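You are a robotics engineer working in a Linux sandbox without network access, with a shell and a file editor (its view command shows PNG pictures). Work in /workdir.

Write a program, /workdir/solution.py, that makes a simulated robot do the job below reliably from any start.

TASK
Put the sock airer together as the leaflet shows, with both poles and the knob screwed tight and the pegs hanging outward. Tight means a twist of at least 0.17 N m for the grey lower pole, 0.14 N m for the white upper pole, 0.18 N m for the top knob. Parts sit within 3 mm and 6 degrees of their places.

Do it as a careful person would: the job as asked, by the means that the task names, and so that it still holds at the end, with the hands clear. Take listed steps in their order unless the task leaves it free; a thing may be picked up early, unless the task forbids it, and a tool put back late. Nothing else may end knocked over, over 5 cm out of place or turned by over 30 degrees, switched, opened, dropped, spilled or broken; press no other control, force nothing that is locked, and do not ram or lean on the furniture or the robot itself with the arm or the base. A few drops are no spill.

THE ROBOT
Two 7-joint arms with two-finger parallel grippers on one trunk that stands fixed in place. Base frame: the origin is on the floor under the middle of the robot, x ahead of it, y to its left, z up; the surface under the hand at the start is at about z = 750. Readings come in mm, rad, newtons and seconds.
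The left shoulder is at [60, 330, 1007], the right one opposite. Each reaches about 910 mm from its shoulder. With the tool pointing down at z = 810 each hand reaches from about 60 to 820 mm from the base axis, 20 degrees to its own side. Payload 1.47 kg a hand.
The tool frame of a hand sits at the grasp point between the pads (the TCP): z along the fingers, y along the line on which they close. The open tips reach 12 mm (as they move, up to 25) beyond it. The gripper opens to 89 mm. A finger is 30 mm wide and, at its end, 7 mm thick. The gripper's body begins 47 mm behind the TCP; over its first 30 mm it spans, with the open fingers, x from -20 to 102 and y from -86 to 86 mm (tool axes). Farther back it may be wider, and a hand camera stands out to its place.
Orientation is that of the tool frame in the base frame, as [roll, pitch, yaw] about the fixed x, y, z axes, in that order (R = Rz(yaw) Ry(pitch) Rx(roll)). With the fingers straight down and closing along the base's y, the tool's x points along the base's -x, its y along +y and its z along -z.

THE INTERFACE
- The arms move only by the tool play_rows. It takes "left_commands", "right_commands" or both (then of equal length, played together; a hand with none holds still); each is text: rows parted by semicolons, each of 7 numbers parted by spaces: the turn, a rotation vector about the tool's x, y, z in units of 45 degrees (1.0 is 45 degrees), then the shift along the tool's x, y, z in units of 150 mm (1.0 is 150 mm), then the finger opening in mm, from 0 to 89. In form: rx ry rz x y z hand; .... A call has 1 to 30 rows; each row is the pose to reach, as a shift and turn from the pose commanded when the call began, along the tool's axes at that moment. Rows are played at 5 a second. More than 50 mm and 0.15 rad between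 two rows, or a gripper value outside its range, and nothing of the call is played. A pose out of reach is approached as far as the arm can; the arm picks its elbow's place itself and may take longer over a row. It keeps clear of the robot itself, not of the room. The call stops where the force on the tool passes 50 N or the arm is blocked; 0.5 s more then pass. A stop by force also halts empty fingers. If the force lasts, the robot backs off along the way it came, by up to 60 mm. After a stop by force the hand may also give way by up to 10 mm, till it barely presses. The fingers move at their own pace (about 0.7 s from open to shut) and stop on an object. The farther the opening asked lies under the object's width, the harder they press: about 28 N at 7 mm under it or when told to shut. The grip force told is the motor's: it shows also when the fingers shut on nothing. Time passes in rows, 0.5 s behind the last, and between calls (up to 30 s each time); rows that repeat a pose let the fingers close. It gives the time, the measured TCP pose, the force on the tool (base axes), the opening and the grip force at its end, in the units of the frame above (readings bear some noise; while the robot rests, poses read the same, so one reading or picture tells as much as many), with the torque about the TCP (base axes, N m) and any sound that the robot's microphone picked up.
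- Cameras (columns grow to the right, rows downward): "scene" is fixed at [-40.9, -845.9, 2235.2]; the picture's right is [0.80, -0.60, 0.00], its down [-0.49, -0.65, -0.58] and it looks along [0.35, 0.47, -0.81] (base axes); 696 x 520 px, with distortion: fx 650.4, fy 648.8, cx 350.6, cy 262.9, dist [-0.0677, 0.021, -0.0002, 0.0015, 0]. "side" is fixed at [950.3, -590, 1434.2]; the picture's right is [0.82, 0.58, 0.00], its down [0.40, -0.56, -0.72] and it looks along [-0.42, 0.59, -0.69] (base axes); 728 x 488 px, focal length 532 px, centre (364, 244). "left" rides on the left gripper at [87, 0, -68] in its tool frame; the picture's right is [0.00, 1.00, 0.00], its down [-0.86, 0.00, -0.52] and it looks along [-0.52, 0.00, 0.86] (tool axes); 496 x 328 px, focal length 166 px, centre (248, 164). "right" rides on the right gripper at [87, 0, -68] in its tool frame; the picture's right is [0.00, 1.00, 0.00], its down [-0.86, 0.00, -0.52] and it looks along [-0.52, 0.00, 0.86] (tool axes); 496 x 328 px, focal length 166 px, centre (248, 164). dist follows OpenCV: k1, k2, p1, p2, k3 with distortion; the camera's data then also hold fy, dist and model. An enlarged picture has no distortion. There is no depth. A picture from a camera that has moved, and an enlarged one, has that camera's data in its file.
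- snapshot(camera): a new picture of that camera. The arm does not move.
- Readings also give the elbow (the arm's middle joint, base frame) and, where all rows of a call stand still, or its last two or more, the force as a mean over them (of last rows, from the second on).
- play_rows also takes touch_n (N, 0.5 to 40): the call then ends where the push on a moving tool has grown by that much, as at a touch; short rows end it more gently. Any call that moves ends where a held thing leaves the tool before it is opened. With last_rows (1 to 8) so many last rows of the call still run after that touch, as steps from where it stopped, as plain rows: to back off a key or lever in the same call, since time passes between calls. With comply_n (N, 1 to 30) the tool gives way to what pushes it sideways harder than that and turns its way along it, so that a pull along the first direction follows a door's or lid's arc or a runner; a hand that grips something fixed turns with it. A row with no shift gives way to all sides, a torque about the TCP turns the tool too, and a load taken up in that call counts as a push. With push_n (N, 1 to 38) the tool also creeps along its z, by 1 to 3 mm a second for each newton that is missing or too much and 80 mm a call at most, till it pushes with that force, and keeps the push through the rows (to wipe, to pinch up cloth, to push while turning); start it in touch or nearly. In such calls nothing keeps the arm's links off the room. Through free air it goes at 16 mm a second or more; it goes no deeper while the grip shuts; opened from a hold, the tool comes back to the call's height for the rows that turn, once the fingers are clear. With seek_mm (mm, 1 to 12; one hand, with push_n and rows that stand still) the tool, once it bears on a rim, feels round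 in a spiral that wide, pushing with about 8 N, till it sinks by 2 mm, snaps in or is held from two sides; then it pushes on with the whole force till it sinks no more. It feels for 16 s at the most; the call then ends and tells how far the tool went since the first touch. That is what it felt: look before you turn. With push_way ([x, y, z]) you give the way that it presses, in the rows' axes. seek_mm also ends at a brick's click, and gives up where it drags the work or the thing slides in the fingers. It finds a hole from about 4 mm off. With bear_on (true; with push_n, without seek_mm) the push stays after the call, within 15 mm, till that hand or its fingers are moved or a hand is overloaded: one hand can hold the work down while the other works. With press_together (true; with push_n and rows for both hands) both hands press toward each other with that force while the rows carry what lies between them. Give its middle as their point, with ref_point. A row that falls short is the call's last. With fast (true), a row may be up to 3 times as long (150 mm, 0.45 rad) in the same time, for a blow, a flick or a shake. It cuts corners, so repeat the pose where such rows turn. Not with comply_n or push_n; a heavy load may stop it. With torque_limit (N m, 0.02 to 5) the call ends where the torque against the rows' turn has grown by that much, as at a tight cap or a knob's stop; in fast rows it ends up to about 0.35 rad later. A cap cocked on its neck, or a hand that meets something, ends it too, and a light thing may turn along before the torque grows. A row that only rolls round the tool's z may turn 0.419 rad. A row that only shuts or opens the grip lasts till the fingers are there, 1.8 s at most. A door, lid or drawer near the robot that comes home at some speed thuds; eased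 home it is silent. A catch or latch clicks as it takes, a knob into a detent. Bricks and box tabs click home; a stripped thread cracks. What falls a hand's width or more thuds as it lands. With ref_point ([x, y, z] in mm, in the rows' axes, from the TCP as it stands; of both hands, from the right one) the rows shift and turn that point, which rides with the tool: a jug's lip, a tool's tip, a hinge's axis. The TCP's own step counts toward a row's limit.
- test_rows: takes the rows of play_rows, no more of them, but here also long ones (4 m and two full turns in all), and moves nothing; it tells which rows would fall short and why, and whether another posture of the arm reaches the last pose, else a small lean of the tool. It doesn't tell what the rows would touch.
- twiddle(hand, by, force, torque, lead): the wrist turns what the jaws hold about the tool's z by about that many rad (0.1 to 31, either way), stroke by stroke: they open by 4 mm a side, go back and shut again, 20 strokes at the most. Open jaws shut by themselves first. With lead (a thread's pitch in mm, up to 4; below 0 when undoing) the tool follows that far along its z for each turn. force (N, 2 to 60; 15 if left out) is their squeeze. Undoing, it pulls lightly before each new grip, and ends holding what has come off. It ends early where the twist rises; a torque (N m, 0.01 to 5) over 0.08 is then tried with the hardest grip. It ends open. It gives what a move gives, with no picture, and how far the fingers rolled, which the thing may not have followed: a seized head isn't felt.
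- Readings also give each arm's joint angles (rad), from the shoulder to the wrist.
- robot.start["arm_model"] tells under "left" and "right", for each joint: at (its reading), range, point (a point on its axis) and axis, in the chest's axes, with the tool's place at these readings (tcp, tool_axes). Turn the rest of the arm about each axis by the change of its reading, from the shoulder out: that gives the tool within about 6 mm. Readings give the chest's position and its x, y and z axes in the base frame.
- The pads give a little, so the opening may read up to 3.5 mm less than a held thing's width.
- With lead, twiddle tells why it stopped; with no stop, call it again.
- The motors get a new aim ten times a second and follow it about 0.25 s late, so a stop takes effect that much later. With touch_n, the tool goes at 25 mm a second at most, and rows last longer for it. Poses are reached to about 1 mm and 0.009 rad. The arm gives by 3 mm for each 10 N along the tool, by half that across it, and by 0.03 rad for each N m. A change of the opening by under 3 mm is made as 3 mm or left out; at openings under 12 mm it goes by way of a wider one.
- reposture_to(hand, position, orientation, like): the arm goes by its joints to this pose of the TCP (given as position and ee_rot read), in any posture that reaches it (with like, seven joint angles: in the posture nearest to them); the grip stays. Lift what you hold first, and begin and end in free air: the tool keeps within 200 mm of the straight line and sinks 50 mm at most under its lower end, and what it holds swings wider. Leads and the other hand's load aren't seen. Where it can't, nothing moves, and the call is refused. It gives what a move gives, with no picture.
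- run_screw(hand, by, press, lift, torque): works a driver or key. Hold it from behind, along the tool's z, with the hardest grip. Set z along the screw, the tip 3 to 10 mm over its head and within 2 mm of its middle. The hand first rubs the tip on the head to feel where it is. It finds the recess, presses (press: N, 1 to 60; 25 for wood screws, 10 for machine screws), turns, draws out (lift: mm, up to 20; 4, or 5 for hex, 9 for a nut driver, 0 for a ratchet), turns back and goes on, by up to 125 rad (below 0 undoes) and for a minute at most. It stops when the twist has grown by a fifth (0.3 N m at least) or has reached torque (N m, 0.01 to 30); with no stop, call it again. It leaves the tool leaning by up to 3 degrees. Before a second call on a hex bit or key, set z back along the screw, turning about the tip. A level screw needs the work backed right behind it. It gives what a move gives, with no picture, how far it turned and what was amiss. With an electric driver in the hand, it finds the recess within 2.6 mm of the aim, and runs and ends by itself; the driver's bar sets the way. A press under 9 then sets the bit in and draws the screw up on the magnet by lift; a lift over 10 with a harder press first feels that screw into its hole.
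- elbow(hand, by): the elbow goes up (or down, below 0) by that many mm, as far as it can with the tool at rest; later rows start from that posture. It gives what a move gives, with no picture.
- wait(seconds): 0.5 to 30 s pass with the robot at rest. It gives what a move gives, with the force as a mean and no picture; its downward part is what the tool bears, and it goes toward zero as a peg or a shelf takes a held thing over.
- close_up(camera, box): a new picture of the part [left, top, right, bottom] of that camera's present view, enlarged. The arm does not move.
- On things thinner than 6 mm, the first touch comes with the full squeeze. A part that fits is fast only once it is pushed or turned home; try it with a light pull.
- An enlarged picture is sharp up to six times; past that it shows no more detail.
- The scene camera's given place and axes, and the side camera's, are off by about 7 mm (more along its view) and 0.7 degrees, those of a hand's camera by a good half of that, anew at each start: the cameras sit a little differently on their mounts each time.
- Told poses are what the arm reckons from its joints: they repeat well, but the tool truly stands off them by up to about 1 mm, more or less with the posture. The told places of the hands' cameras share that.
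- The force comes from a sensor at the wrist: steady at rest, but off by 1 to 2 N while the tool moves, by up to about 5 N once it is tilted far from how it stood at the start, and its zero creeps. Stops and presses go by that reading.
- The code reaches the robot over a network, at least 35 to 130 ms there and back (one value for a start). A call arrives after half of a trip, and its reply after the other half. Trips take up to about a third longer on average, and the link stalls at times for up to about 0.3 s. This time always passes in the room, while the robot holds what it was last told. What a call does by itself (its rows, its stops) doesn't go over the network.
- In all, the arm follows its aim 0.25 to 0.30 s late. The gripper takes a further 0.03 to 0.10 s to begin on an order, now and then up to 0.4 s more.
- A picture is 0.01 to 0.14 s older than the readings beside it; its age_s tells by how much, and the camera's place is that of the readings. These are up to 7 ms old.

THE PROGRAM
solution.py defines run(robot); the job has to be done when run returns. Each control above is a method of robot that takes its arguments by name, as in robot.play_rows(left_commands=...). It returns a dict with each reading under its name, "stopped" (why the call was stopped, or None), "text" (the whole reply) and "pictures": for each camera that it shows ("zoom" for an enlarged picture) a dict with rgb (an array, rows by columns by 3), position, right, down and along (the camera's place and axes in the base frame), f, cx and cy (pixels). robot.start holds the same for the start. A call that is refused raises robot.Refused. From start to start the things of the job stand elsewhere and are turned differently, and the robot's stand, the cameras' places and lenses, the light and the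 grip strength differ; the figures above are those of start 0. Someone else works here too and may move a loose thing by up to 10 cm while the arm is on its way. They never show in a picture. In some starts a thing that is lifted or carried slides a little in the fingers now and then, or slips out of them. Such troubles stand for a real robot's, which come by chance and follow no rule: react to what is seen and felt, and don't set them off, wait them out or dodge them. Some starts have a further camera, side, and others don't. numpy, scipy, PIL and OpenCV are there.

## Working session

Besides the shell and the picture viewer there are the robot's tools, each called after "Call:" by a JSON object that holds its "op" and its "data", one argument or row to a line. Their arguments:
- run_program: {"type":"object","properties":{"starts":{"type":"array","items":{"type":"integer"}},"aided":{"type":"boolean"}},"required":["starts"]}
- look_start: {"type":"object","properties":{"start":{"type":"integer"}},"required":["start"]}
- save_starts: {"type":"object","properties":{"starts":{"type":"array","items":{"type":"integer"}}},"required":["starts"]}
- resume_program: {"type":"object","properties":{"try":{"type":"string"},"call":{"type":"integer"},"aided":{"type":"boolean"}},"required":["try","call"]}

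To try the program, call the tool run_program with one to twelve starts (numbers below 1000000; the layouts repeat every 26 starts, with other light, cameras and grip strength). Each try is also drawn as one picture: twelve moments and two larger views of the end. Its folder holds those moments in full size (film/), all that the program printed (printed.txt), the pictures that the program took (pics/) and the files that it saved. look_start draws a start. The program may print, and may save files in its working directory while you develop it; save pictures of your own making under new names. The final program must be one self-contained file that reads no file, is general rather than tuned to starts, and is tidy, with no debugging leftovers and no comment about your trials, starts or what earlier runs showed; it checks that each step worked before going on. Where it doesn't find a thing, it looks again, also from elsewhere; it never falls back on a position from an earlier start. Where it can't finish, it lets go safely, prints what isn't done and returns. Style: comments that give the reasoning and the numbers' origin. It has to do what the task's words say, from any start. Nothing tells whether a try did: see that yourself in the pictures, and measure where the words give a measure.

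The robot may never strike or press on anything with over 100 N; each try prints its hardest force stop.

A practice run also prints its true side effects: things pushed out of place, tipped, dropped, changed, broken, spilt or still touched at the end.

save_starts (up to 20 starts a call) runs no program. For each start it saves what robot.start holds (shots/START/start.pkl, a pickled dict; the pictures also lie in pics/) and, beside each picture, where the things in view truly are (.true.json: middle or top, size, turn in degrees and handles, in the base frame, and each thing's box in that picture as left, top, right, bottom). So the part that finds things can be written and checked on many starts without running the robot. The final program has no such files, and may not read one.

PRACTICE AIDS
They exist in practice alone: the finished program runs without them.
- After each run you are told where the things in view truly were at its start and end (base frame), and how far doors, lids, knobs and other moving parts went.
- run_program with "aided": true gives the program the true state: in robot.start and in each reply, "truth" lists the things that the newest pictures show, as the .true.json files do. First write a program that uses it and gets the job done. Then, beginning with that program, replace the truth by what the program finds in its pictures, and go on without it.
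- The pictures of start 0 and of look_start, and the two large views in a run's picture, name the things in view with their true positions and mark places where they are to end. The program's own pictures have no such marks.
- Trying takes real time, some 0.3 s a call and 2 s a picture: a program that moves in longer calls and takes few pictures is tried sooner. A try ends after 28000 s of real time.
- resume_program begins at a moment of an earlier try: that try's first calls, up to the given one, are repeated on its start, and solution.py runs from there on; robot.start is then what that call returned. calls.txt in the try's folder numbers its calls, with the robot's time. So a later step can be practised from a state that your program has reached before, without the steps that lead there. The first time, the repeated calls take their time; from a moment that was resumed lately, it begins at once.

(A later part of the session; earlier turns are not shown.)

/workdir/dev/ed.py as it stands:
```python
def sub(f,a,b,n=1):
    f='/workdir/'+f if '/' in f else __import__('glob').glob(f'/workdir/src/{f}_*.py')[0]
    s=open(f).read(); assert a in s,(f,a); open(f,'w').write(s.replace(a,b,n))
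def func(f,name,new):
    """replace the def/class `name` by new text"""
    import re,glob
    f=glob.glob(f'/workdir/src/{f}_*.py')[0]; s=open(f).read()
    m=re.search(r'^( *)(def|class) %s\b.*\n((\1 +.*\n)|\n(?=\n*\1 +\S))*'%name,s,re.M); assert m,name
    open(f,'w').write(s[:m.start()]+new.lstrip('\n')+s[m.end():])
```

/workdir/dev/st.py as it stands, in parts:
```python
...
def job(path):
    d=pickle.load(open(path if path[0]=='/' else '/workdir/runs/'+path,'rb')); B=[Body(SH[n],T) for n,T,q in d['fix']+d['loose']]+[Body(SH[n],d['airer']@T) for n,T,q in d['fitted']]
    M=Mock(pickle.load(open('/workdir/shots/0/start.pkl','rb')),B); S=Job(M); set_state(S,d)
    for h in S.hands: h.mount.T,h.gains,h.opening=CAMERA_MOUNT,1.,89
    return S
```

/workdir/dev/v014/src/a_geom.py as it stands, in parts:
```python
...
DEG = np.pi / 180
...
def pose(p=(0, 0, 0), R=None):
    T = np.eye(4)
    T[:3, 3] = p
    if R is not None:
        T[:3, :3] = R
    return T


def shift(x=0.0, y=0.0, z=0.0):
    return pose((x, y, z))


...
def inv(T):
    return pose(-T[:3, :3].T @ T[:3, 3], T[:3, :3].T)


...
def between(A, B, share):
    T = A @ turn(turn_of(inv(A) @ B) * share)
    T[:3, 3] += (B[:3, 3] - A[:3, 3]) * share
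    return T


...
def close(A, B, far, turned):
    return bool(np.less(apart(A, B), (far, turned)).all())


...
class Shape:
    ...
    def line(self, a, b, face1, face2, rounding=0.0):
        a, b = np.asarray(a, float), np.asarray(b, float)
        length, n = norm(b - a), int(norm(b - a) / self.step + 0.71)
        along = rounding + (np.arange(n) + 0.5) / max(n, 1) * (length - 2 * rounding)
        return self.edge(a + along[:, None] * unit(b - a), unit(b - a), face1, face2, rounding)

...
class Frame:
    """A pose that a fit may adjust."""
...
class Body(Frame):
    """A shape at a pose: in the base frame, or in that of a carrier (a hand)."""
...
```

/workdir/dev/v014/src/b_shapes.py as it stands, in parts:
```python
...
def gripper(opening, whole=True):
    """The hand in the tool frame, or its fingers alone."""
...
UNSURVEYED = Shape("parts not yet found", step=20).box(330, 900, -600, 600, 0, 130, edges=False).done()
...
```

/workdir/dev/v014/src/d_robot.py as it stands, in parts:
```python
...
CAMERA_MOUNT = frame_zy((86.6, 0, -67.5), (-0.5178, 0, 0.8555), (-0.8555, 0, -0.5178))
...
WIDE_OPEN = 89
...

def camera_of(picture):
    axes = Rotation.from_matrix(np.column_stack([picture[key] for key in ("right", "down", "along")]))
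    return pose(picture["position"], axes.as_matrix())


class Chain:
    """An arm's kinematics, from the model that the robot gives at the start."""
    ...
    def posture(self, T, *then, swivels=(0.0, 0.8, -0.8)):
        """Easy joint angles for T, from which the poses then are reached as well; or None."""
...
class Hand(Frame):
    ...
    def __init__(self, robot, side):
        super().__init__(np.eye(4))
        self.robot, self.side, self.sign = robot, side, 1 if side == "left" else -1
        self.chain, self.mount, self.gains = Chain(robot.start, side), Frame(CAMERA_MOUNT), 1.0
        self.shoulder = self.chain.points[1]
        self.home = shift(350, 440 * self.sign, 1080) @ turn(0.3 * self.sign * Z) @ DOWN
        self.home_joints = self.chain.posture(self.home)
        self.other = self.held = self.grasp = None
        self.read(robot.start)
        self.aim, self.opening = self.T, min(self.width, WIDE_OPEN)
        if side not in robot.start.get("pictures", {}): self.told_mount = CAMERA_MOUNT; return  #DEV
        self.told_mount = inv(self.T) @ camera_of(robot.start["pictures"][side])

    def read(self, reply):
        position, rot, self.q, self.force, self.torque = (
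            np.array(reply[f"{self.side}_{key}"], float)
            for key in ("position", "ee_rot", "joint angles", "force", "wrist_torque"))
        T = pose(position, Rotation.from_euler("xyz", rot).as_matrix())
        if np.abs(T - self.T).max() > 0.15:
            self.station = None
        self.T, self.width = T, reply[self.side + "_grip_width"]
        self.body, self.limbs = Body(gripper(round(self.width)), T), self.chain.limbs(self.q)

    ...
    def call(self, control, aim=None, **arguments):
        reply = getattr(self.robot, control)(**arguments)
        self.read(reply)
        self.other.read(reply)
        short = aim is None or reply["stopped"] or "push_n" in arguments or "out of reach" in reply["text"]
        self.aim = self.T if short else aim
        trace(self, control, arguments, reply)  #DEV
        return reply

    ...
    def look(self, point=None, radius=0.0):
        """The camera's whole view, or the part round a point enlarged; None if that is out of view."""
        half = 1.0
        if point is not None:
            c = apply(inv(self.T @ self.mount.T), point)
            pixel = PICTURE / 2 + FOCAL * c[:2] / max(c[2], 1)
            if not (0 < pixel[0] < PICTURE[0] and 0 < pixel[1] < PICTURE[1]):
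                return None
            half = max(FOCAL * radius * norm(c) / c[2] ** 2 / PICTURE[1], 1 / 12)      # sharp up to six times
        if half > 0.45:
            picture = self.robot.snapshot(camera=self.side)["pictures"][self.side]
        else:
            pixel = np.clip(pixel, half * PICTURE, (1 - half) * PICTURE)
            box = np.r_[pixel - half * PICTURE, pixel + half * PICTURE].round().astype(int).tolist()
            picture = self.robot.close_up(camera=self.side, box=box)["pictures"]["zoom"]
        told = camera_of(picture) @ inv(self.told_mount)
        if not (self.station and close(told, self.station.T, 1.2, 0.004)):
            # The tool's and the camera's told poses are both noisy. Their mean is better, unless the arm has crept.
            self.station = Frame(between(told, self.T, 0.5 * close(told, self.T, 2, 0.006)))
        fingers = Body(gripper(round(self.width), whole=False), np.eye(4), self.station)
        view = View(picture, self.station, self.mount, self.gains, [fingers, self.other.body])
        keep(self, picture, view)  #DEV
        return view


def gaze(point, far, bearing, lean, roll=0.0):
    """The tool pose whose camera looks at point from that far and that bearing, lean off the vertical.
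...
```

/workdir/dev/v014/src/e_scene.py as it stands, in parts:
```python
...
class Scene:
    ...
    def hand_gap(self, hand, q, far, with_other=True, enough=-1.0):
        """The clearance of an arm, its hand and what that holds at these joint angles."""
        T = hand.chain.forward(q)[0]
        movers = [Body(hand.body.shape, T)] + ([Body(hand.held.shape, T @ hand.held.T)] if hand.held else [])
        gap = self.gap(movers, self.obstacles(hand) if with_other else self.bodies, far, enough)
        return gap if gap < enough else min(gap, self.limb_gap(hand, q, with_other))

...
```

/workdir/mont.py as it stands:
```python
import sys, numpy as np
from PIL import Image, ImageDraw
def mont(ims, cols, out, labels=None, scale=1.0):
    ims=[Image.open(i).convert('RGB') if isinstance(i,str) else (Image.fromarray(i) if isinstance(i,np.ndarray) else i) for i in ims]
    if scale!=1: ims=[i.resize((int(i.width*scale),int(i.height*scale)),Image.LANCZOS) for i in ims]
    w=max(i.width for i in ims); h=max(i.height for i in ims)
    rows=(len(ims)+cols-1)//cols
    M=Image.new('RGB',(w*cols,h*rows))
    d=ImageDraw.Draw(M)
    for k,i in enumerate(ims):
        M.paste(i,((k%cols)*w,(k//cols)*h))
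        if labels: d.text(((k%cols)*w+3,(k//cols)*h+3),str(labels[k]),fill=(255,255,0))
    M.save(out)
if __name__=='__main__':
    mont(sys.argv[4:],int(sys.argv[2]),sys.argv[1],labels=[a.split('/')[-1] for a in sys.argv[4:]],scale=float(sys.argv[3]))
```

```bash
cd /workdir && python - <<'E'
exec(open('dev/ed.py').read())
sub('d','''def camera_of(picture):
    axes = Rotation.from_matrix(np.column_stack([picture[key] for key in ("right", "down", "along")]))
    return pose(picture["position"], axes.as_matrix())


''','')
sub('d','''        if side not in robot.start.get("pictures", {}): self.told_mount = CAMERA_MOUNT; return  #DEV
        self.told_mount = inv(self.T) @ camera_of(robot.start["pictures"][side])
''','')
sub('d','''        self.aim, self.opening = self.T, min(self.width, WIDE_OPEN)
''','''        self.aim, self.opening, self.swaying = self.T, min(self.width, WIDE_OPEN), True
''')
sub('d','''        if np.abs(T - self.T).max() > 0.15:
            self.station = None
''','''        if np.abs(T - self.T).max() > 0.15:
            self.station = Frame(T)
''')
sub('d','''        self.aim = self.T if short else aim
''','''        self.aim = self.T if short else aim
        self.swaying = self.other.swaying = control != "wait"
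''')
func('d','trim','''
    def settle(self):
        """After a move the arm sways for most of a second, by up to half a degree, and more than it reads."""
        if self.swaying:
            self.call("wait", self.aim, seconds=0.5)

    def trim(self, T, **options):
        """Goes to T and takes out what the arm falls short. The height matters least."""
        for _ in range(4):
            stopped = self.line(T @ inv(self.T) @ self.aim, **options)
            self.settle()
            if stopped or close(shift(z=(T - self.T)[2, 3] * 0.7) @ self.T, T, 0.3, 0.007):
                break
''')
sub('d','''        half = 1.0
''','''        self.settle()
        half = 1.0
''')
sub('d','''        told = camera_of(picture) @ inv(self.told_mount)
        if not (self.station and close(told, self.station.T, 1.2, 0.004)):
            # The tool's and the camera's told poses are both noisy. Their mean is better, unless the arm has crept.
            self.station = Frame(between(told, self.T, 0.5 * close(told, self.T, 2, 0.006)))
''','')
E
cat dev/st.py; cat > /tmp/k.py <<'E'
exec(open('/workdir/dev/st.py').read())
for s in (104,106,108,111,113,114):
    S=job(f'014_start{s}/state_survey.pkl'); S.loose=[]; S.fixtures.append(Body(UNSURVEYED,shift(z=750))); foot=S.fitted[0]; print(s,foot.middle)
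    for h in S.hands:
        h.body=Body(gripper(89),h.T); o=[]
        for H in (260,280):
          for roll, bearing, lean in ((0, 180, 42), (-100, 130, 35), (-50, 180, 8), (30, 110, 42), (110, 190, 25)):
            for less in (1,.7,.4):
                slant = (35 + less * (lean - 35)) * DEG
                T = gaze(foot.middle, H / np.cos(slant), np.pi + h.sign * less * (bearing - 180) * DEG, slant, h.sign * roll * less * DEG); q=h.chain.posture(T,swivels=[0.])
                o.append('--' if q is None else '%2d'%S.hand_gap(h,q,40,False))
            o.append('|')
          o.append('   ')
        print(h.side[0],*o)
E
python /tmp/k.py
```

```text
"""exec: gives job(path) = Job with a saved state, on the mock"""
__name__='st'; exec(open('/workdir/dev/mock.py').read()); os.chdir('/tmp'); exec(compile(open('/workdir/src/z_job.py').read(),'/workdir/src/z_job.py','exec')); exec(open('/workdir/dev/debug.py').read()); _LOG=sys.stdout; trace=keep=lambda *a:None
def job(path):
    d=pickle.load(open(path if path[0]=='/' else '/workdir/runs/'+path,'rb')); B=[Body(SH[n],T) for n,T,q in d['fix']+d['loose']]+[Body(SH[n],d['airer']@T) for n,T,q in d['fitted']]
    M=Mock(pickle.load(open('/workdir/shots/0/start.pkl','rb')),B); S=Job(M); set_state(S,d)
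    for h in S.hands: h.mount.T,h.gains,h.opening=CAMERA_MOUNT,1.,89
    return S
104 [585.81  24.97 766.97]
l 25 21 15 |  8  9 -- | -- -- 11 | -- 13 -- | --  9  7 |     40 39 35 | 28 29 -- | -- -- 31 | -- -- 29 | -- 29 27 |    
r 25 21 15 |  8  9 12 | -- -- 11 | -- --  9 | --  9  7 |     40 39 35 | 28 29 -- | -- -- 31 | -- -- 29 | -- 29 27 |    
106 [ 676.28 -104.05  766.53]
l 10 12 15 |  7  8 -8 | -- -- 10 | -- --  8 | -- --  7 |     30 32 35 | 27 28 12 | -- -- 30 | -- -- 28 | -- -- 27 |    
r 10 12 15 |  7  8 -7 | 16 -- -- | -- 12  1 | 18  9  7 |     30 32 35 | 27 28 12 | 36 -- -- | -- 32 21 | 38 29 27 |    
108 [614.74 -80.35 766.28]
l  9 12 14 |  7 -- -8 | -- -- 10 | -- --  8 | --  9  7 |     30 27 32 | 27 28 11 | -- -- 30 | -- -- 28 | -- 29 27 |    
r  9 12 14 |  7  8 -- | -- -- -- | -- -- -- | --  9  7 |     30 27 32 | 27 28 -- | -- -- -- | -- -- -- | -- 29 27 |    
111 [723.87 110.51 766.52]
l 10 12 15 |  7  8 -7 | 16 -- 10 | -- 12  1 | 18  9  7 |     30 32 35 | 27 28 32 | 36 -- -- | -- 32 21 | 38 29 27 |    
r 10 12 15 |  7  8 -8 | 16 -- 10 | -- --  8 | -- --  7 |     30 32 35 | 27 28 12 | 36 -- 30 | -- -- 28 | -- -- 27 |    
113 [ 652.34 -147.63  766.63]
l 10 12 15 |  7 -- 12 | -- -- 10 | -- --  8 | -- --  7 |     30 32 35 | 27 28 32 | -- -- 30 | -- 32 28 | -- -- 27 |    
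r 10 12 15 |  7  8 12 | 16 -- 10 | -- -- -- | 18  9  7 |     30 32 35 | 27 28 32 | 36 -- 30 | -- -- -- | 38 29 27 |    
114 [555.77   0.2  766.72]
l 25 23 22 |  7  8 -- | -- -- 10 | -- --  8 | --  9  7 |     40 40 40 | 27 28 -- | -- -- 31 | -- -- 28 | -- 29 27 |    
r 25 23 22 |  7  8 -- | -- -- 10 | -- --  8 | --  9  7 |     40 40 40 | 27 28 -- | -- -- 31 | -- -- 28 | -- 29 27 |    
```

```bash
cd /workdir && grep -n 'force on the tool\|50 N\|blocked' runs/014_start108/log.txt | grep -v 'as much as was asked' | cut -c1-260; grep -v '   \. ' runs/014_start108/log.txt | grep 'DRAG' | cut -c1-200; ./rng 014_start108 776 786 all | cut -c1-170; ./rng 014_start108 863 871 all | cut -c1-170; echo; ./rng 014_start113 289 297 all | cut -c1-230
```

```text
898:[869 1522 99 p211]    . r play {'push_n': 4} [ 628.6 -345.   796.3] e [0. 0. 0.] F [-2.  -0.6  1.6] M [ 0.04 -0.25  0.01] w 0.00 0.10 q [-0.   0.5  0.   1.8 -0.   0.8 -1.6] stopped in row 8 (right hand): the force on the tool passed its limit at 50 N (the 
[777 1392 89 p190] DRAG right <peg [ 509.8 -347.7  765.2] tilt85.3 yaw-85.3 q0.80> [10.   17.32  0.  ] T([ 516.18 -364.24  798.48] [127.3 127.3   0. ]) 0
[859 1502 99 p211] DRAG right <peg [ 631.1 -375.3  765.2] tilt86.5 yaw113.4 q0.83> [17.5  30.31  0.  ] T([ 619.74 -361.65  798.4 ] [127.3 127.3   0. ]) 0
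777 p190 airer True T([465.39 -68.05 750.35] [0. -0. 0.9]) 1 [0.0, 0.0, 0.0, 0.0, 0.49, 0.92, 0.59, 0.0, 0.0, 0.92, 0.0, 0.0, 0.0]
777 p190 INSPECT <peg [585. -65.6 935.9] tilt4.9 yaw1.1 q0.92> 2 T([-0.57 0.59 0.33] [-0.5 5.1 0.1]) z 185.5 | true [0.4 -0.5 -0.5] 1.00 5
777 p190 === SAVED peg2
777 p190 no grasp <peg [509.8 -347.7 765.2] tilt85.3 yaw-85.3 q0.80> 368 0
777 p190 no grasp <peg [631.2 -375.1 765.3] tilt86.2 yaw113.4 q0.91> 338 0
777 p190 DRAG right <peg [509.8 -347.7 765.2] tilt85.3 yaw-85.3 q0.80> [10. 17.32 0.] T([516.18 -364.24 798.48] [127.3 127.3 0.]) 0
778 p190 . r play [618.2 -192.9 974.9] e [-0.3 0. -0.] F [-1.8 -0.4 -0.5] M [0.05 0. -0.28] w 0.00 21.50
779 p190 . r repo [637.3 -209. 1024.9] e [-0.2 -0.3 0.] F [-1.8 0. -0.2] M [0. 0. -0.29] w 0.00 20.80
780 p190 . r repo [548.7 -271.3 871.8] e [-0.6 -0.3 0.] F [-2.2 -0.8 0.2] M [0.07 -0.23 -0.22] w 0.00 20.80
781 p190 . r repo [515.5 -363.9 843.] e [-0.7 0.3 -0.5] F [-1.7 -0.2 -0.7] M [0.04 -0.24 0.] w 0.00 21.60
782 p190 . r play {'touch_n': 6.0} [516.4 -363.9 798.5] e [0.2 0.3 0.] F [-1.8 -0.4 -0.4] M [0.06 -0.26 0.] w 0.00 21.60
783 p190 . r play {'touch_n': 3} [516.4 -364.5 796.4] e [0. 0. 0.] F [-1.6 -0.4 0.1] M [0.05 -0.21 -0.01] w 0.00 21.20 stopped in row 4 (right hand): TOUCH
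784 p190 . r play {'push_n': 4} [526.4 -346.6 794.8] e [0. 0. 0.] F [-2.4 -1.4 2.6] M [-0.04 -0.2 -0.01] w 0.00 21.10
785 p190 . r play [526.1 -346.7 838.5] e [-0.3 -0.2 -1.3] F [-1.5 -0.3 -0.2] M [0.05 -0.21 -0.01] w 0.00 21.30
785 p190 LOST <peg [509.8 -347.7 765.2] tilt85.3 yaw-85.3 q0.80>
785 p190 LOST <peg [631.2 -375.1 765.3] tilt86.2 yaw113.4 q0.91>
785 p190 TROUBLE there is no getting at the peg
863 p211 . r repo [225.1 1.8 1086.3] e [-0.3 0.4 0.1] F [-1.8 -0.5 0.] M [0.02 -0.1 -0.07] w 0.00 22.00
864 p211 . r repo [465.5 -108.5 1056.3] e [-0.7 -0.6 0.8] F [-1.5 -0.2 -0.1] M [0.01 -0.17 0.04] w 0.00 22.10
865 p211 . r repo [619.6 -362.2 953.6] e [-0.1 -0.6 0.2] F [-1.7 -0.7 -0.1] M [0.08 -0.26 0.] w 0.00 22.30
866 p211 . r repo [619.8 -361.5 844.] e [0.1 0.1 0.6] F [-1.3 -0.6 0.2] M [0.09 -0.21 0.01] w 0.00 22.20
867 p211 . r play {'touch_n': 6.0} [619.5 -361.5 798.7] e [-0.2 0.1 0.3] F [-1.6 -0.4 -0.1] M [0.05 -0.22 0.] w 0.00 22.10
868 p211 . r play {'touch_n': 3} [618.9 -362. 796.6] e [0. 0. 0.] F [-2.1 -0.3 0.3] M [0.05 -0.26 0.] w 0.00 22.30 stopped in row 6 (right hand): TOUCH
869 p211 . r play {'push_n': 4} [628.6 -345. 796.3] e [0. 0. 0.] F [-2. -0.6 1.6] M [0.04 -0.25 0.01] w 0.00 0.10 stopped in row 8 (right hand): the force on the tool pas
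870 p211 . r play [629.2 -345. 840.3] e [0.7 0. -1.] F [-1.4 -0.2 -0.3] M [0.04 -0.19 0.] w 0.00 0.10
870 p211 LOST <peg [631.1 -375.3 765.2] tilt86.5 yaw113.4 q0.83>
870 p211 TROUBLE there is no getting at the peg
871 p211 . r repo [637. -295.5 965.8] e [0.2 0.5 -0.1] F [-1.6 -0.4 0.] M [0.06 -0.22 -0.01] w 0.00 0.00

289 p95 airer True T([458.72 -160.67 749.45] [0. -0. -0.5]) 0 [0.94, 0.89, 0.94]
289 p95 INSPECT <white pole [458.9 -160.7 838.7] tilt0.3 yaw-40.6 q0.87> 2 T([0.16 0.18 -0.7] [0.2 -0.2 0.]) z 89.2
290 p95 . l play [459.5 -160. 968.6] e [-0.4 0.1 0.3] F [1. -0.2 0.6] M [0.02 0.14 0.01] w 45.20 0.10
291 p95 . l repo [458.4 -160.6 961.9] e [-0.2 0. 0.2] F [1.5 -0.8 0.5] M [0.11 0.22 0.01] w 45.20 0.00
292 p95 . l play {'touch_n': 6.0} [459. -161. 922.2] e [0. 0. 0.] F [1.1 -0.5 1.6] M [0.09 0.18 0.01] w 45.20 0.10 stopped in row 12 (left hand): TOUCH
293 p95 . l play [458.7 -160.1 922.] e [-0.3 0.9 -0.2] F [1.3 -0.6 0.8] M [0.08 0.19 0.01] w 45.20 0.00
294 p95 . l play [458.7 -160.1 922.] e [0. 0. 0.] F [1.1 -0.6 0.9] M [0.09 0.17 0.01] w 45.20 0.10
295 p95 . l play [459. -160.6 967.] e [0.4 -0.8 0.] F [0.9 -0.8 0.5] M [0.1 0.12 0.] w 45.20 0.00
297 p97 airer True T([458.7 -159.68 749.43] [0. -0. -0.5]) 0 [0.93, 0.79, 0.95]
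297 p97 INSPECT <white pole [458.8 -159.6 843.9] tilt0.4 yaw-40.6 q0.86> 2 T([0.06 0.21 4.52] [0.3 -0.2 0.]) z 94.5
297 p97 airer True T([458.7 -159.68 749.43] [0. -0. -0.6]) 0 [0.93, 0.78, 0.95]
297 p97 INSPECT <white pole [458.8 -159.6 843.9] tilt0.4 yaw-40.7 q0.86> 2 T([0.06 0.2 4.49] [0.3 -0.2 0.]) z 94.4
297 p97 TROUBLE the white pole is not screwed tight
```

```bash
cd /workdir && grep -v '   \. ' runs/014_start110/log.txt | sed -n '/SAVED peg1/,$p' | cut -c1-190 | head -14; grep -v '   \. ' runs/014_start109/log.txt | sed -n '/^.773 /,/^.786 /p;/SAVED peg1/,$p' | grep -v 'LOST\|TROUBLE there\|no grasp' | cut -c1-210 | head -36
```

```text
[905 1588 109 p212] === SAVED peg1
[905 1588 109 p212] no grasp <peg [ 791.7 -373.6  763. ] tilt85.2 yaw-10.8 q0.88> 0 0
[905 1588 109 p212] LOST <peg [ 791.7 -373.6  763. ] tilt85.2 yaw-10.8 q0.88>
[905 1588 109 p212] TROUBLE there is no getting at the peg
[915 1604 112 p215] found <peg [ 792.4 -374.   762.3] tilt86.3 yaw-9.8 q0.86> | true [-0.6 -0.3  0.3] -11.00 86
[915 1604 112 p215] no grasp <peg [ 792.4 -374.   762.3] tilt86.3 yaw-9.8 q0.86> 0 0
[915 1604 112 p215] LOST <peg [ 792.4 -374.   762.3] tilt86.3 yaw-9.8 q0.86>
[915 1604 112 p215] TROUBLE there is no getting at the peg
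[923 1615 114 p218] found <peg [ 792.2 -374.3  762.3] tilt85.9 yaw-10.1 q0.87> | true [-0.4  0.1  0.5] -11.00 86
[923 1615 114 p218] no grasp <peg [ 792.2 -374.3  762.3] tilt85.9 yaw-10.1 q0.87> 0 0
[923 1615 114 p218] LOST <peg [ 792.2 -374.3  762.3] tilt85.9 yaw-10.1 q0.87>
[923 1615 114 p218] TROUBLE there is no getting at the peg
[929 1623 116 p221] found <peg [ 792.5 -374.2  762.6] tilt85.6 yaw-10.7 q0.87> | true [-0.8  0.   0.3] -11.00 86
[929 1623 116 p221] no grasp <peg [ 792.5 -374.2  762.6] tilt85.6 yaw-10.7 q0.87> 0 0
[773 1380 103 p195] no way T([374.2  77.1 926.8] [107.4 -67.9  71.6]) [ 1.26  0.86  0.01  1.17 -0.78  2.02  2.4 ] 16.28 16.28 T([ 590.39 -342.18  836.44] [127.3 127.3   0. ]) [-0.02  0.36  0.    1.97  0.    0.8
[773 1380 103 p195] TROUBLE no clear way for the right hand
[773 1380 104 p195] DRAG right <peg [ 535.7 -334.3  765.5] tilt85.3 yaw-50.0 q0.87> [-49.94  -2.45  -0.  ] T([ 590.39 -342.18  791.44] [ 127.3 -127.3    0. ]) 40
[774 1386 108 p195] no way T([374.2  77.1 926.8] [107.4 -67.9  71.6]) [ 1.26  0.86  0.01  1.17 -0.78  2.02  2.4 ] 16.28 16.28 T([ 590.39 -342.18  836.44] [ 127.3 -127.3    0. ]) [-0.02  0.36  0.    1.97 -0.    
[774 1386 108 p195] TROUBLE no clear way for the right hand
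[774 1386 112 p195] DRAG right <peg [ 418.3 -355.1  767.1] tilt85.6 yaw175.1 q0.91> [  2.45 -49.94  -0.  ] T([ 401.22 -318.83  785.9 ] [180.   0.   0.]) 40
[775 1394 116 p195] no way T([374.2  77.1 926.8] [107.4 -67.9  71.6]) [ 1.26  0.86  0.01  1.17 -0.78  2.02  2.4 ] 16.28 16.28 T([ 401.22 -318.83  830.9 ] [180.   0.   0.]) [ 0.03 -0.19  0.    2.68  0.    0.65  
[775 1394 116 p195] TROUBLE no clear way for the right hand
[775 1394 119 p195] DRAG right <peg [ 418.3 -355.1  767.1] tilt85.6 yaw175.1 q0.91> [  2.45 -49.94  -0.  ] T([ 401.22 -318.83  785.9 ] [166.3 -68.9   0. ]) 40
[891 1572 145 p226] === SAVED peg1
[891 1572 145 p226] DRAG right <peg [ 422.6 -396.9  767. ] tilt85.6 yaw-175.7 q0.81> [-1.72 34.96  0.  ] T([ 406.98 -441.43  791.13] [-110.  -110.   -39.5]) 25
[910 1604 149 p229] found <peg [ 421.9 -385.4  766.6] tilt86.0 yaw-176.0 q0.80> | true [-0.3 -1.5 -0.2] -176.00 86
[910 1604 149 p229] DRAG right <peg [ 421.9 -385.4  766.6] tilt86.0 yaw-176.0 q0.80> [-1.23 24.97  0.  ] T([ 405.6  -419.92  790.87] [-137.9  -57.1  -25.2]) 15
[922 1622 151 p232] found <peg [ 422.  -385.3  766.8] tilt85.7 yaw-176.1 q0.82> | true [-0.5 -1.6 -0.3] -176.00 86
[922 1622 152 p232] DRAG right <peg [ 422.  -385.3  766.8] tilt85.7 yaw-176.1 q0.82> [-1.72 34.96  0.  ] T([ 406.22 -429.75  791.04] [-110.2 -110.2  -39.8]) 25
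[935 1642 154 p235] found <peg [ 421.4 -372.4  766.8] tilt85.9 yaw-176.0 q0.82> | true [ 0.1 -1.5 -0.3] -176.00 86
[935 1642 155 p235] DRAG right <peg [ 421.4 -372.4  766.8] tilt85.9 yaw-176.0 q0.82> [-1.23 24.97  0.  ] T([ 405.02 -406.92  790.99] [-138.   -57.2  -25.6]) 15
[946 1660 157 p238] found <peg [ 421.4 -372.3  766.7] tilt85.9 yaw-176.0 q0.81> | true [ 0.1 -1.6 -0.3] -176.00 86
[946 1660 158 p238] DRAG right <peg [ 421.4 -372.3  766.7] tilt85.9 yaw-176.0 q0.81> [-1.72 34.96  0.  ] T([ 405.51 -416.79  790.98] [-110.3 -110.3  -40.1]) 25
[959 1680 160 p241] found <peg [ 421.5 -358.2  766.4] tilt86.2 yaw-176.7 q0.84> | true [-0.7 -1.8 -0.1] -177.00 86
[959 1680 160 p241] DRAG right <peg [ 421.5 -358.2  766.4] tilt86.2 yaw-176.7 q0.84> [-1.23 24.97  0.  ] T([ 404.81 -392.48  790.75] [-138.1  -57.2  -26.1]) 15
[971 1698 162 p244] found <peg [ 421.3 -358.5  766.9] tilt85.7 yaw-176.9 q0.85> | true [ 0.4 -1.5 -0.4] -177.00 86
[971 1698 163 p244] DRAG right <peg [ 421.3 -358.5  766.9] tilt85.7 yaw-176.9 q0.85> [-1.72 34.96  0.  ] T([ 405.15 -402.74  791.13] [-110.5 -110.5  -40.5]) 25
[983 1720 165 p247] found <peg [ 420.9 -346.3  766.8] tilt85.7 yaw-177.0 q0.82> | true [-0.2 -0.7 -0.3] -177.00 86
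[983 1720 166 p247] DRAG right <peg [ 420.9 -346.3  766.8] tilt85.7 yaw-177.0 q0.82> [  0.98 -19.98  -0.  ] T([ 403.34 -365.47  798.11] [-110.7 -110.7  -40.8]) 0
[995 1739 168 p250] found <peg [ 420.7 -347.7  766.9] tilt86.6 yaw-177.2 q0.78> | true [ 0.1 -1.3 -0.4] -178.00 86
[995 1739 169 p250] DRAG right <peg [ 420.7 -347.7  766.9] tilt86.6 yaw-177.2 q0.78> [  0.98 -19.98  -0.  ] T([ 403.25 -366.8   797.99] [-105.4  105.4   24.8]) 0
[1007 1765 170 p253] found <peg [ 420.5 -349.7  766.4] tilt84.1 yaw-176.6 q0.91> | true [ 0.4 -0.3 -0.2] -177.00 86
[1007 1765 171 p253] PICK right <peg [ 420.5 -349.7  766.4] tilt84.1 yaw-176.6 q0.91> w 9.90 cost 0.93 False T([ 402.53 -380.45  784.45] [-123.6  112.7   -5. ]) 18 | true [ 0.4 -0.3 -0.2] -177.00 86
[1012 1775 171 p254] hover 0.69 [ 0.48 -1.04 -0.13]
[1017 1782 171 p254] TROUBLE the fingers shut to 0.0 mm at the peg
[1024 1791 173 p257] found <peg [ 423.5 -350.   767.3] tilt85.5 yaw-177.8 q0.84> | true [-0.7 -0.1 -0.7] -178.00 86
[1024 1791 173 p257] DRAG right <peg [ 423.5 -350.   767.3] tilt85.5 yaw-177.8 q0.84> [-1.23 24.97  0.  ] T([ 406.91 -383.95  791.36] [-138.1  -57.2  -26. ]) 15
[1036 1814 175 p260] found <peg [ 423.3 -349.   766.9] tilt85.5 yaw-177.6 q0.83> | true [-0.5 -1.1 -0.4] -178.00 86
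[1036 1814 176 p260] DRAG right <peg [ 423.3 -349.   766.9] tilt85.5 yaw-177.6 q0.83> [-1.72 34.96  0.  ] T([ 407.08 -392.99  787.06] [-146.1   -0.    -9.3]) 25
[1043 1829 176 p260] END
```

```bash
cd /workdir && python - <<'E'
s=open('dev/tools.py').read()
if 'def camera_of' not in s: open('dev/tools.py','a').write('''
def camera_of(picture):
    axes = Rotation.from_matrix(np.column_stack([picture[key] for key in ("right", "down", "along")]))
    return pose(picture["position"], axes.as_matrix())
''')
E
./sv 014_start109 196- 206- 227- 252- 253- 256- && cp pics/a.png pics/b.png && ./sv 014_start110 212- 213- 214-; for s in 104 109 111 115; do echo == $s; grep -v '   \. ' runs/014_start$s/log.txt | grep -B4 'TROUBLE the fingers\|TROUBLE lifting' | grep 'PICK\|PASS\|hover\|TROUBLE' | cut -c1-200; done
```

```text
== 104
[891 1562 119 p220] PICK right <peg [ 860.5 -443.8  842.1] tilt29.6 yaw70.7 q0.68> w 16.80 cost 1.81 False T([ 852.91 -416.68  871.23] [126.7  89.1  25.6]) 41 | true [-119.6  261.1  -69.2] -35.00 56
[895 1569 120 p221] hover 0.63 [ 0.18  1.03 -0.03]
[900 1576 120 p221] TROUBLE the fingers shut to 0.0 mm at the peg
== 109
[817 1473 133 p207] PICK right <peg [ 536.  -334.4  764.9] tilt86.3 yaw-49.8 q0.84> w 9.90 cost 1.04 True T([ 569.67 -326.11  789.27] [-163.6  -60.8  -29. ]) 18 | true [ 0.1 -1.3 -0.6] -50.00 86
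[821 1478 133 p208] hover 0.88 [ 0.32 -0.02  0.09]
[826 1486 133 p208] TROUBLE lifting the peg was stopped: stopped in row 4 (right hand): the held thing left the tool; the commanded pose is now the measured one
[1007 1765 171 p253] PICK right <peg [ 420.5 -349.7  766.4] tilt84.1 yaw-176.6 q0.91> w 9.90 cost 0.93 False T([ 402.53 -380.45  784.45] [-123.6  112.7   -5. ]) 18 | true [ 0.4 -0.3 -0.2] -177.00 86
[1012 1775 171 p254] hover 0.69 [ 0.48 -1.04 -0.13]
[1017 1782 171 p254] TROUBLE the fingers shut to 0.0 mm at the peg
== 111
[837 1453 100 p201] PICK right <peg [ 859.5 -249.4  756. ] tilt67.7 yaw151.2 q0.79> w 9.90 cost 0.48 False T([ 824.2  -230.06  781.56] [166.  -42.4  32.7]) 34 | true [-0.4 -0.2 -0.7] 150.00 66
[844 1462 101 p202] hover 0.93 [ 0.2   0.01 -0.14]
[848 1469 101 p202] TROUBLE the fingers met something at the peg
[918 1557 110 p220] PICK right <peg [ 927.8 -405.4  788.6] tilt123.9 yaw27.5 q0.61> w 9.90 cost 0.49 False T([ 910.69 -382.45  826.78] [-127.9   90.   -54.6]) 34 | true [-72.7 149.6 -41.3] 154.00 66
[922 1562 110 p221] hover 0.68 [-0.2  -0.13 -0.01]
[927 1569 110 p221] TROUBLE the fingers shut to 0.0 mm at the peg
== 115
[811 1460 112 p205] PICK right <peg [ 770.4 -263.9  756.1] tilt65.7 yaw-54.1 q0.88> w 9.90 cost 0.73 True T([ 788.67 -288.81  783.21] [150.6 -76.   27.7]) 34 | true [-0.7 -0.9 -0.3] -54.00 66
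[817 1468 112 p206] hover 0.89 [-1.01 -0.65 -0.07]
[821 1474 112 p206] TROUBLE the fingers met something at the peg
```

View /workdir/pics/b.png

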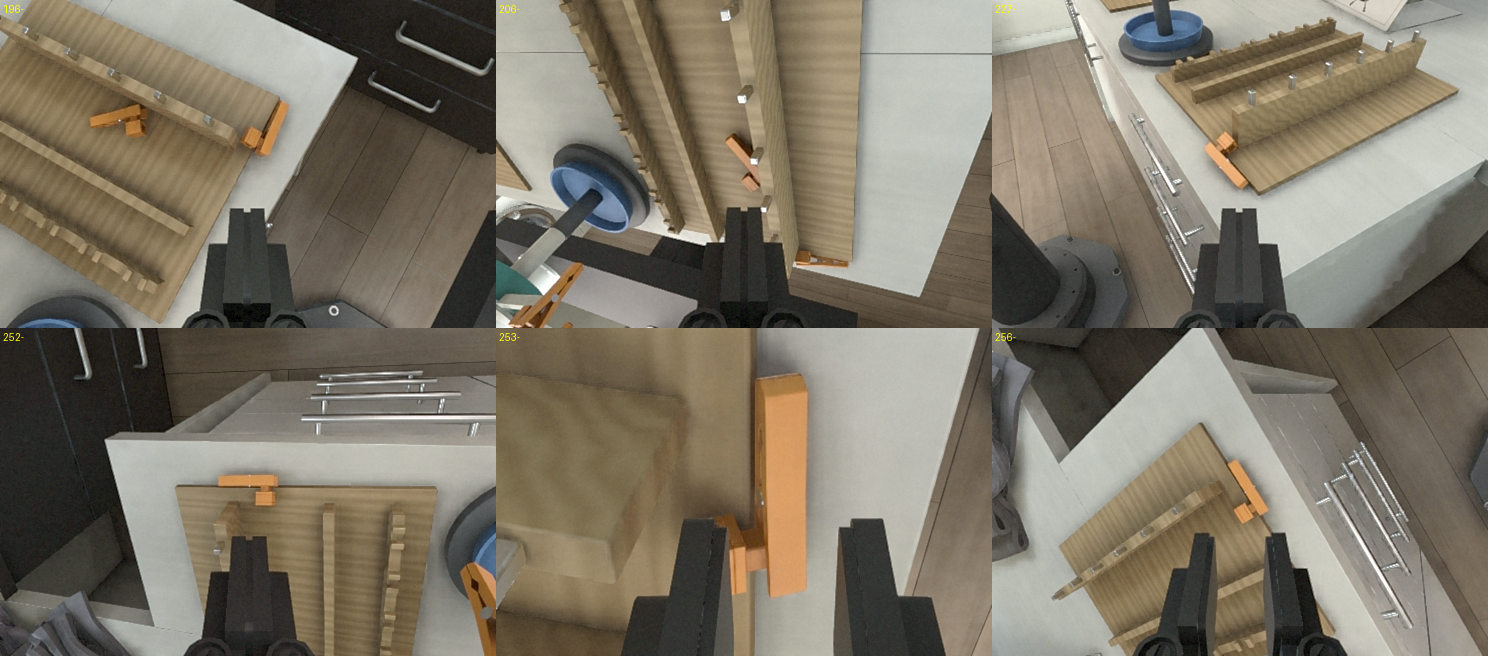

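View /workdir/pics/a.png

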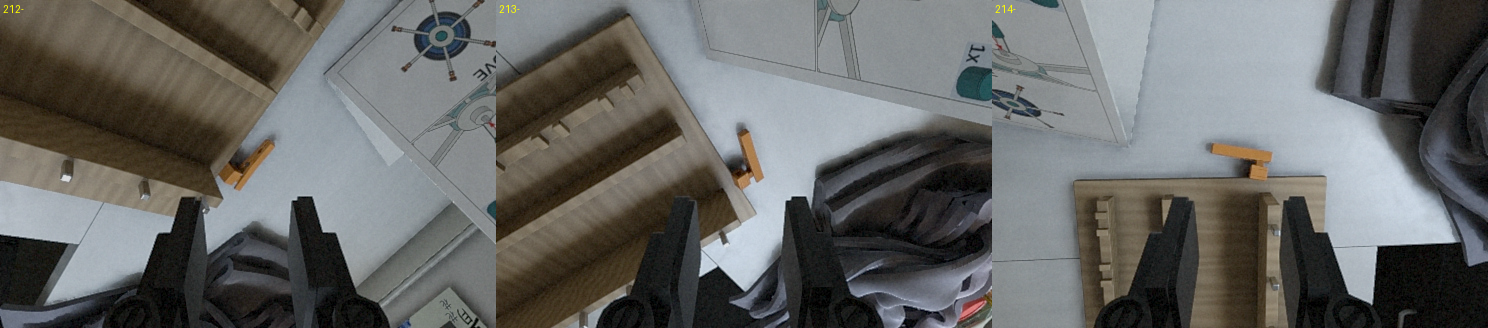

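```bash
cd /workdir && cat dev/pegstat.py; python dev/pegstat.py 014 | cut -c1-150 | head -90; ./sv 014_start104 218 220- 219- && cp pics/a.png pics/b.png; ./sv 014_start111 218 220- 219- && python -c "
import cv2,numpy as np; cv2.imwrite('/workdir/pics/a.png',np.vstack([cv2.imread('/workdir/pics/b.png'),cv2.imread('/workdir/pics/a.png')]))"
```

```text
import re,sys,glob
for f in sorted(glob.glob(f'/workdir/runs/{sys.argv[1]}_start*/log.txt')):
    L=open(f).read().split('\n'); out=[]
    for i,l in enumerate(L):
        if 'FIT' in l and ' peg ' in l:
            side=l.split('FIT ')[1][0]
            j=max(k for k in range(i) if 'PICK' in L[k] or 'PASS' in L[k])
            pw=re.search(r' w ([\d.]+)',L[j]).group(1); cost=re.search(r'cost ([\d.]+)',L[j])
            e=next((k for k in range(i+1,len(L)) if 'INSPECT' in L[k] or 'TROUBLE' in L[k]),len(L)-1)
            w=[re.search(r' w +([\d.]+)',x).group(1) for x in L[i:e] if f'. {side} ' in x][0]
            pr=[float(re.sub(r'[\[\]]',' ',x.split('proud')[1]).split()[2]) for x in L[i:e] if 'proud' in x]
            out.append(f"{L[i].split()[0][1:]}{side}{'P' if 'PASS' in L[j] else ''} {pw[:4]}/{w[:4]} {pr}")
    print(f.split('/')[-2][-2:],' | '.join(out))
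04 622lP 13/13.3 [-0.69] | 692rP 13/12.9 [-0.78] | 742r 9.90/12.2 [-1.17] | 790lP 13/13.3 [-0.64] | 869lP 13/13.3 [-0.75] | 981lP 13/12.9 [0.01]
05 622lP 13/13.1 [-0.89] | 673lP 13/12.7 [-1.31] | 726lP 28.4/28.3 [-0.69] | 759r 28.4/28.3 [-1.13] | 812lP 13/12.7 [-0.07] | 861lP 13/12.7 [-0.95]
06 653lP 13/12.8 [-0.45] | 689r 28.4/28.4 [-0.88] | 721r 9.90/11.6 [-0.76] | 788lP 13/12.8 [0.08] | 835lP 13/12.8 [-1.39] | 896lP 13/12.8 [-1.32]
07 636lP 13/13.3 [-0.48] | 700lP 13/12.7 [-0.98] | 737r 28.4/28.3 [-0.34] | 792lP 13/12.7 [-0.86] | 843lP 13/12.7 [-1.42] | 915rP 13/12.7 [-0.42]
08 614lP 13/13.2 [-0.42] | 649r 9.90/11.6 [-0.92] | 686r 9.90/11.9 [-1.23] | 752lP 13/12.9 [-0.89] | 834lP 13/12.9 [-1.25] | 901lP 13/13.2 [-0.47]
09 590lP 13/12.8 [-0.11] | 644lP 13/13.2 [-1.2] | 713rP 13/12.8 [-1.44] | 749r 9.90/11.5 [-0.58] | 872lP 13/13.2 [-0.71]
10 659rP 13/13.1 [-0.47] | 708lP 28.4/28.5 [-1.14] | 776rP 13/13.1 [-0.9] | 830lP 13/13.1 [-0.97] | 879lP 13/12.8 [-0.46]
11 670lP 13/13.3 [-0.85] | 726lP 13/13.3 [-0.34] | 759r 9.90/12.5 [-0.97] | 810lP 13/12.7 [-1.07] | 896lP 13/12.7 [0.04] | 969lP 13/13.3 [-1.4]
12 
13 902r 28.4/28.9 [-0.26] | 966lP 13/13.1 [-0.11] | 1026lP 28.4/28.3 [-1.02] | 1095lP 13/12.7 [] | 1127lP 13/12.7 [] | 1159lP 13/12.7 [] | 1192lP 13/1
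14 598rP 13/12.9 [-1.1] | 634r 28.4/28.7 [-1.38] | 699lP 28.4/28.4 [-0.78] | 738r 9.90/11.9 [0.07] | 797lP 13/13.2 [-0.55] | 856lP 28.4/28.4 [-0.8]
15 681rP 13/13.2 [-1.25] | 743lP 9.90/11.5 [-1.06] | 788r 9.90/10.8 [-1.52] | 852lP 13/12.8 [-0.14] | 899lP 13/12.8 [-1.02] | 965lP 28.4/28.5 [-0.45]
```

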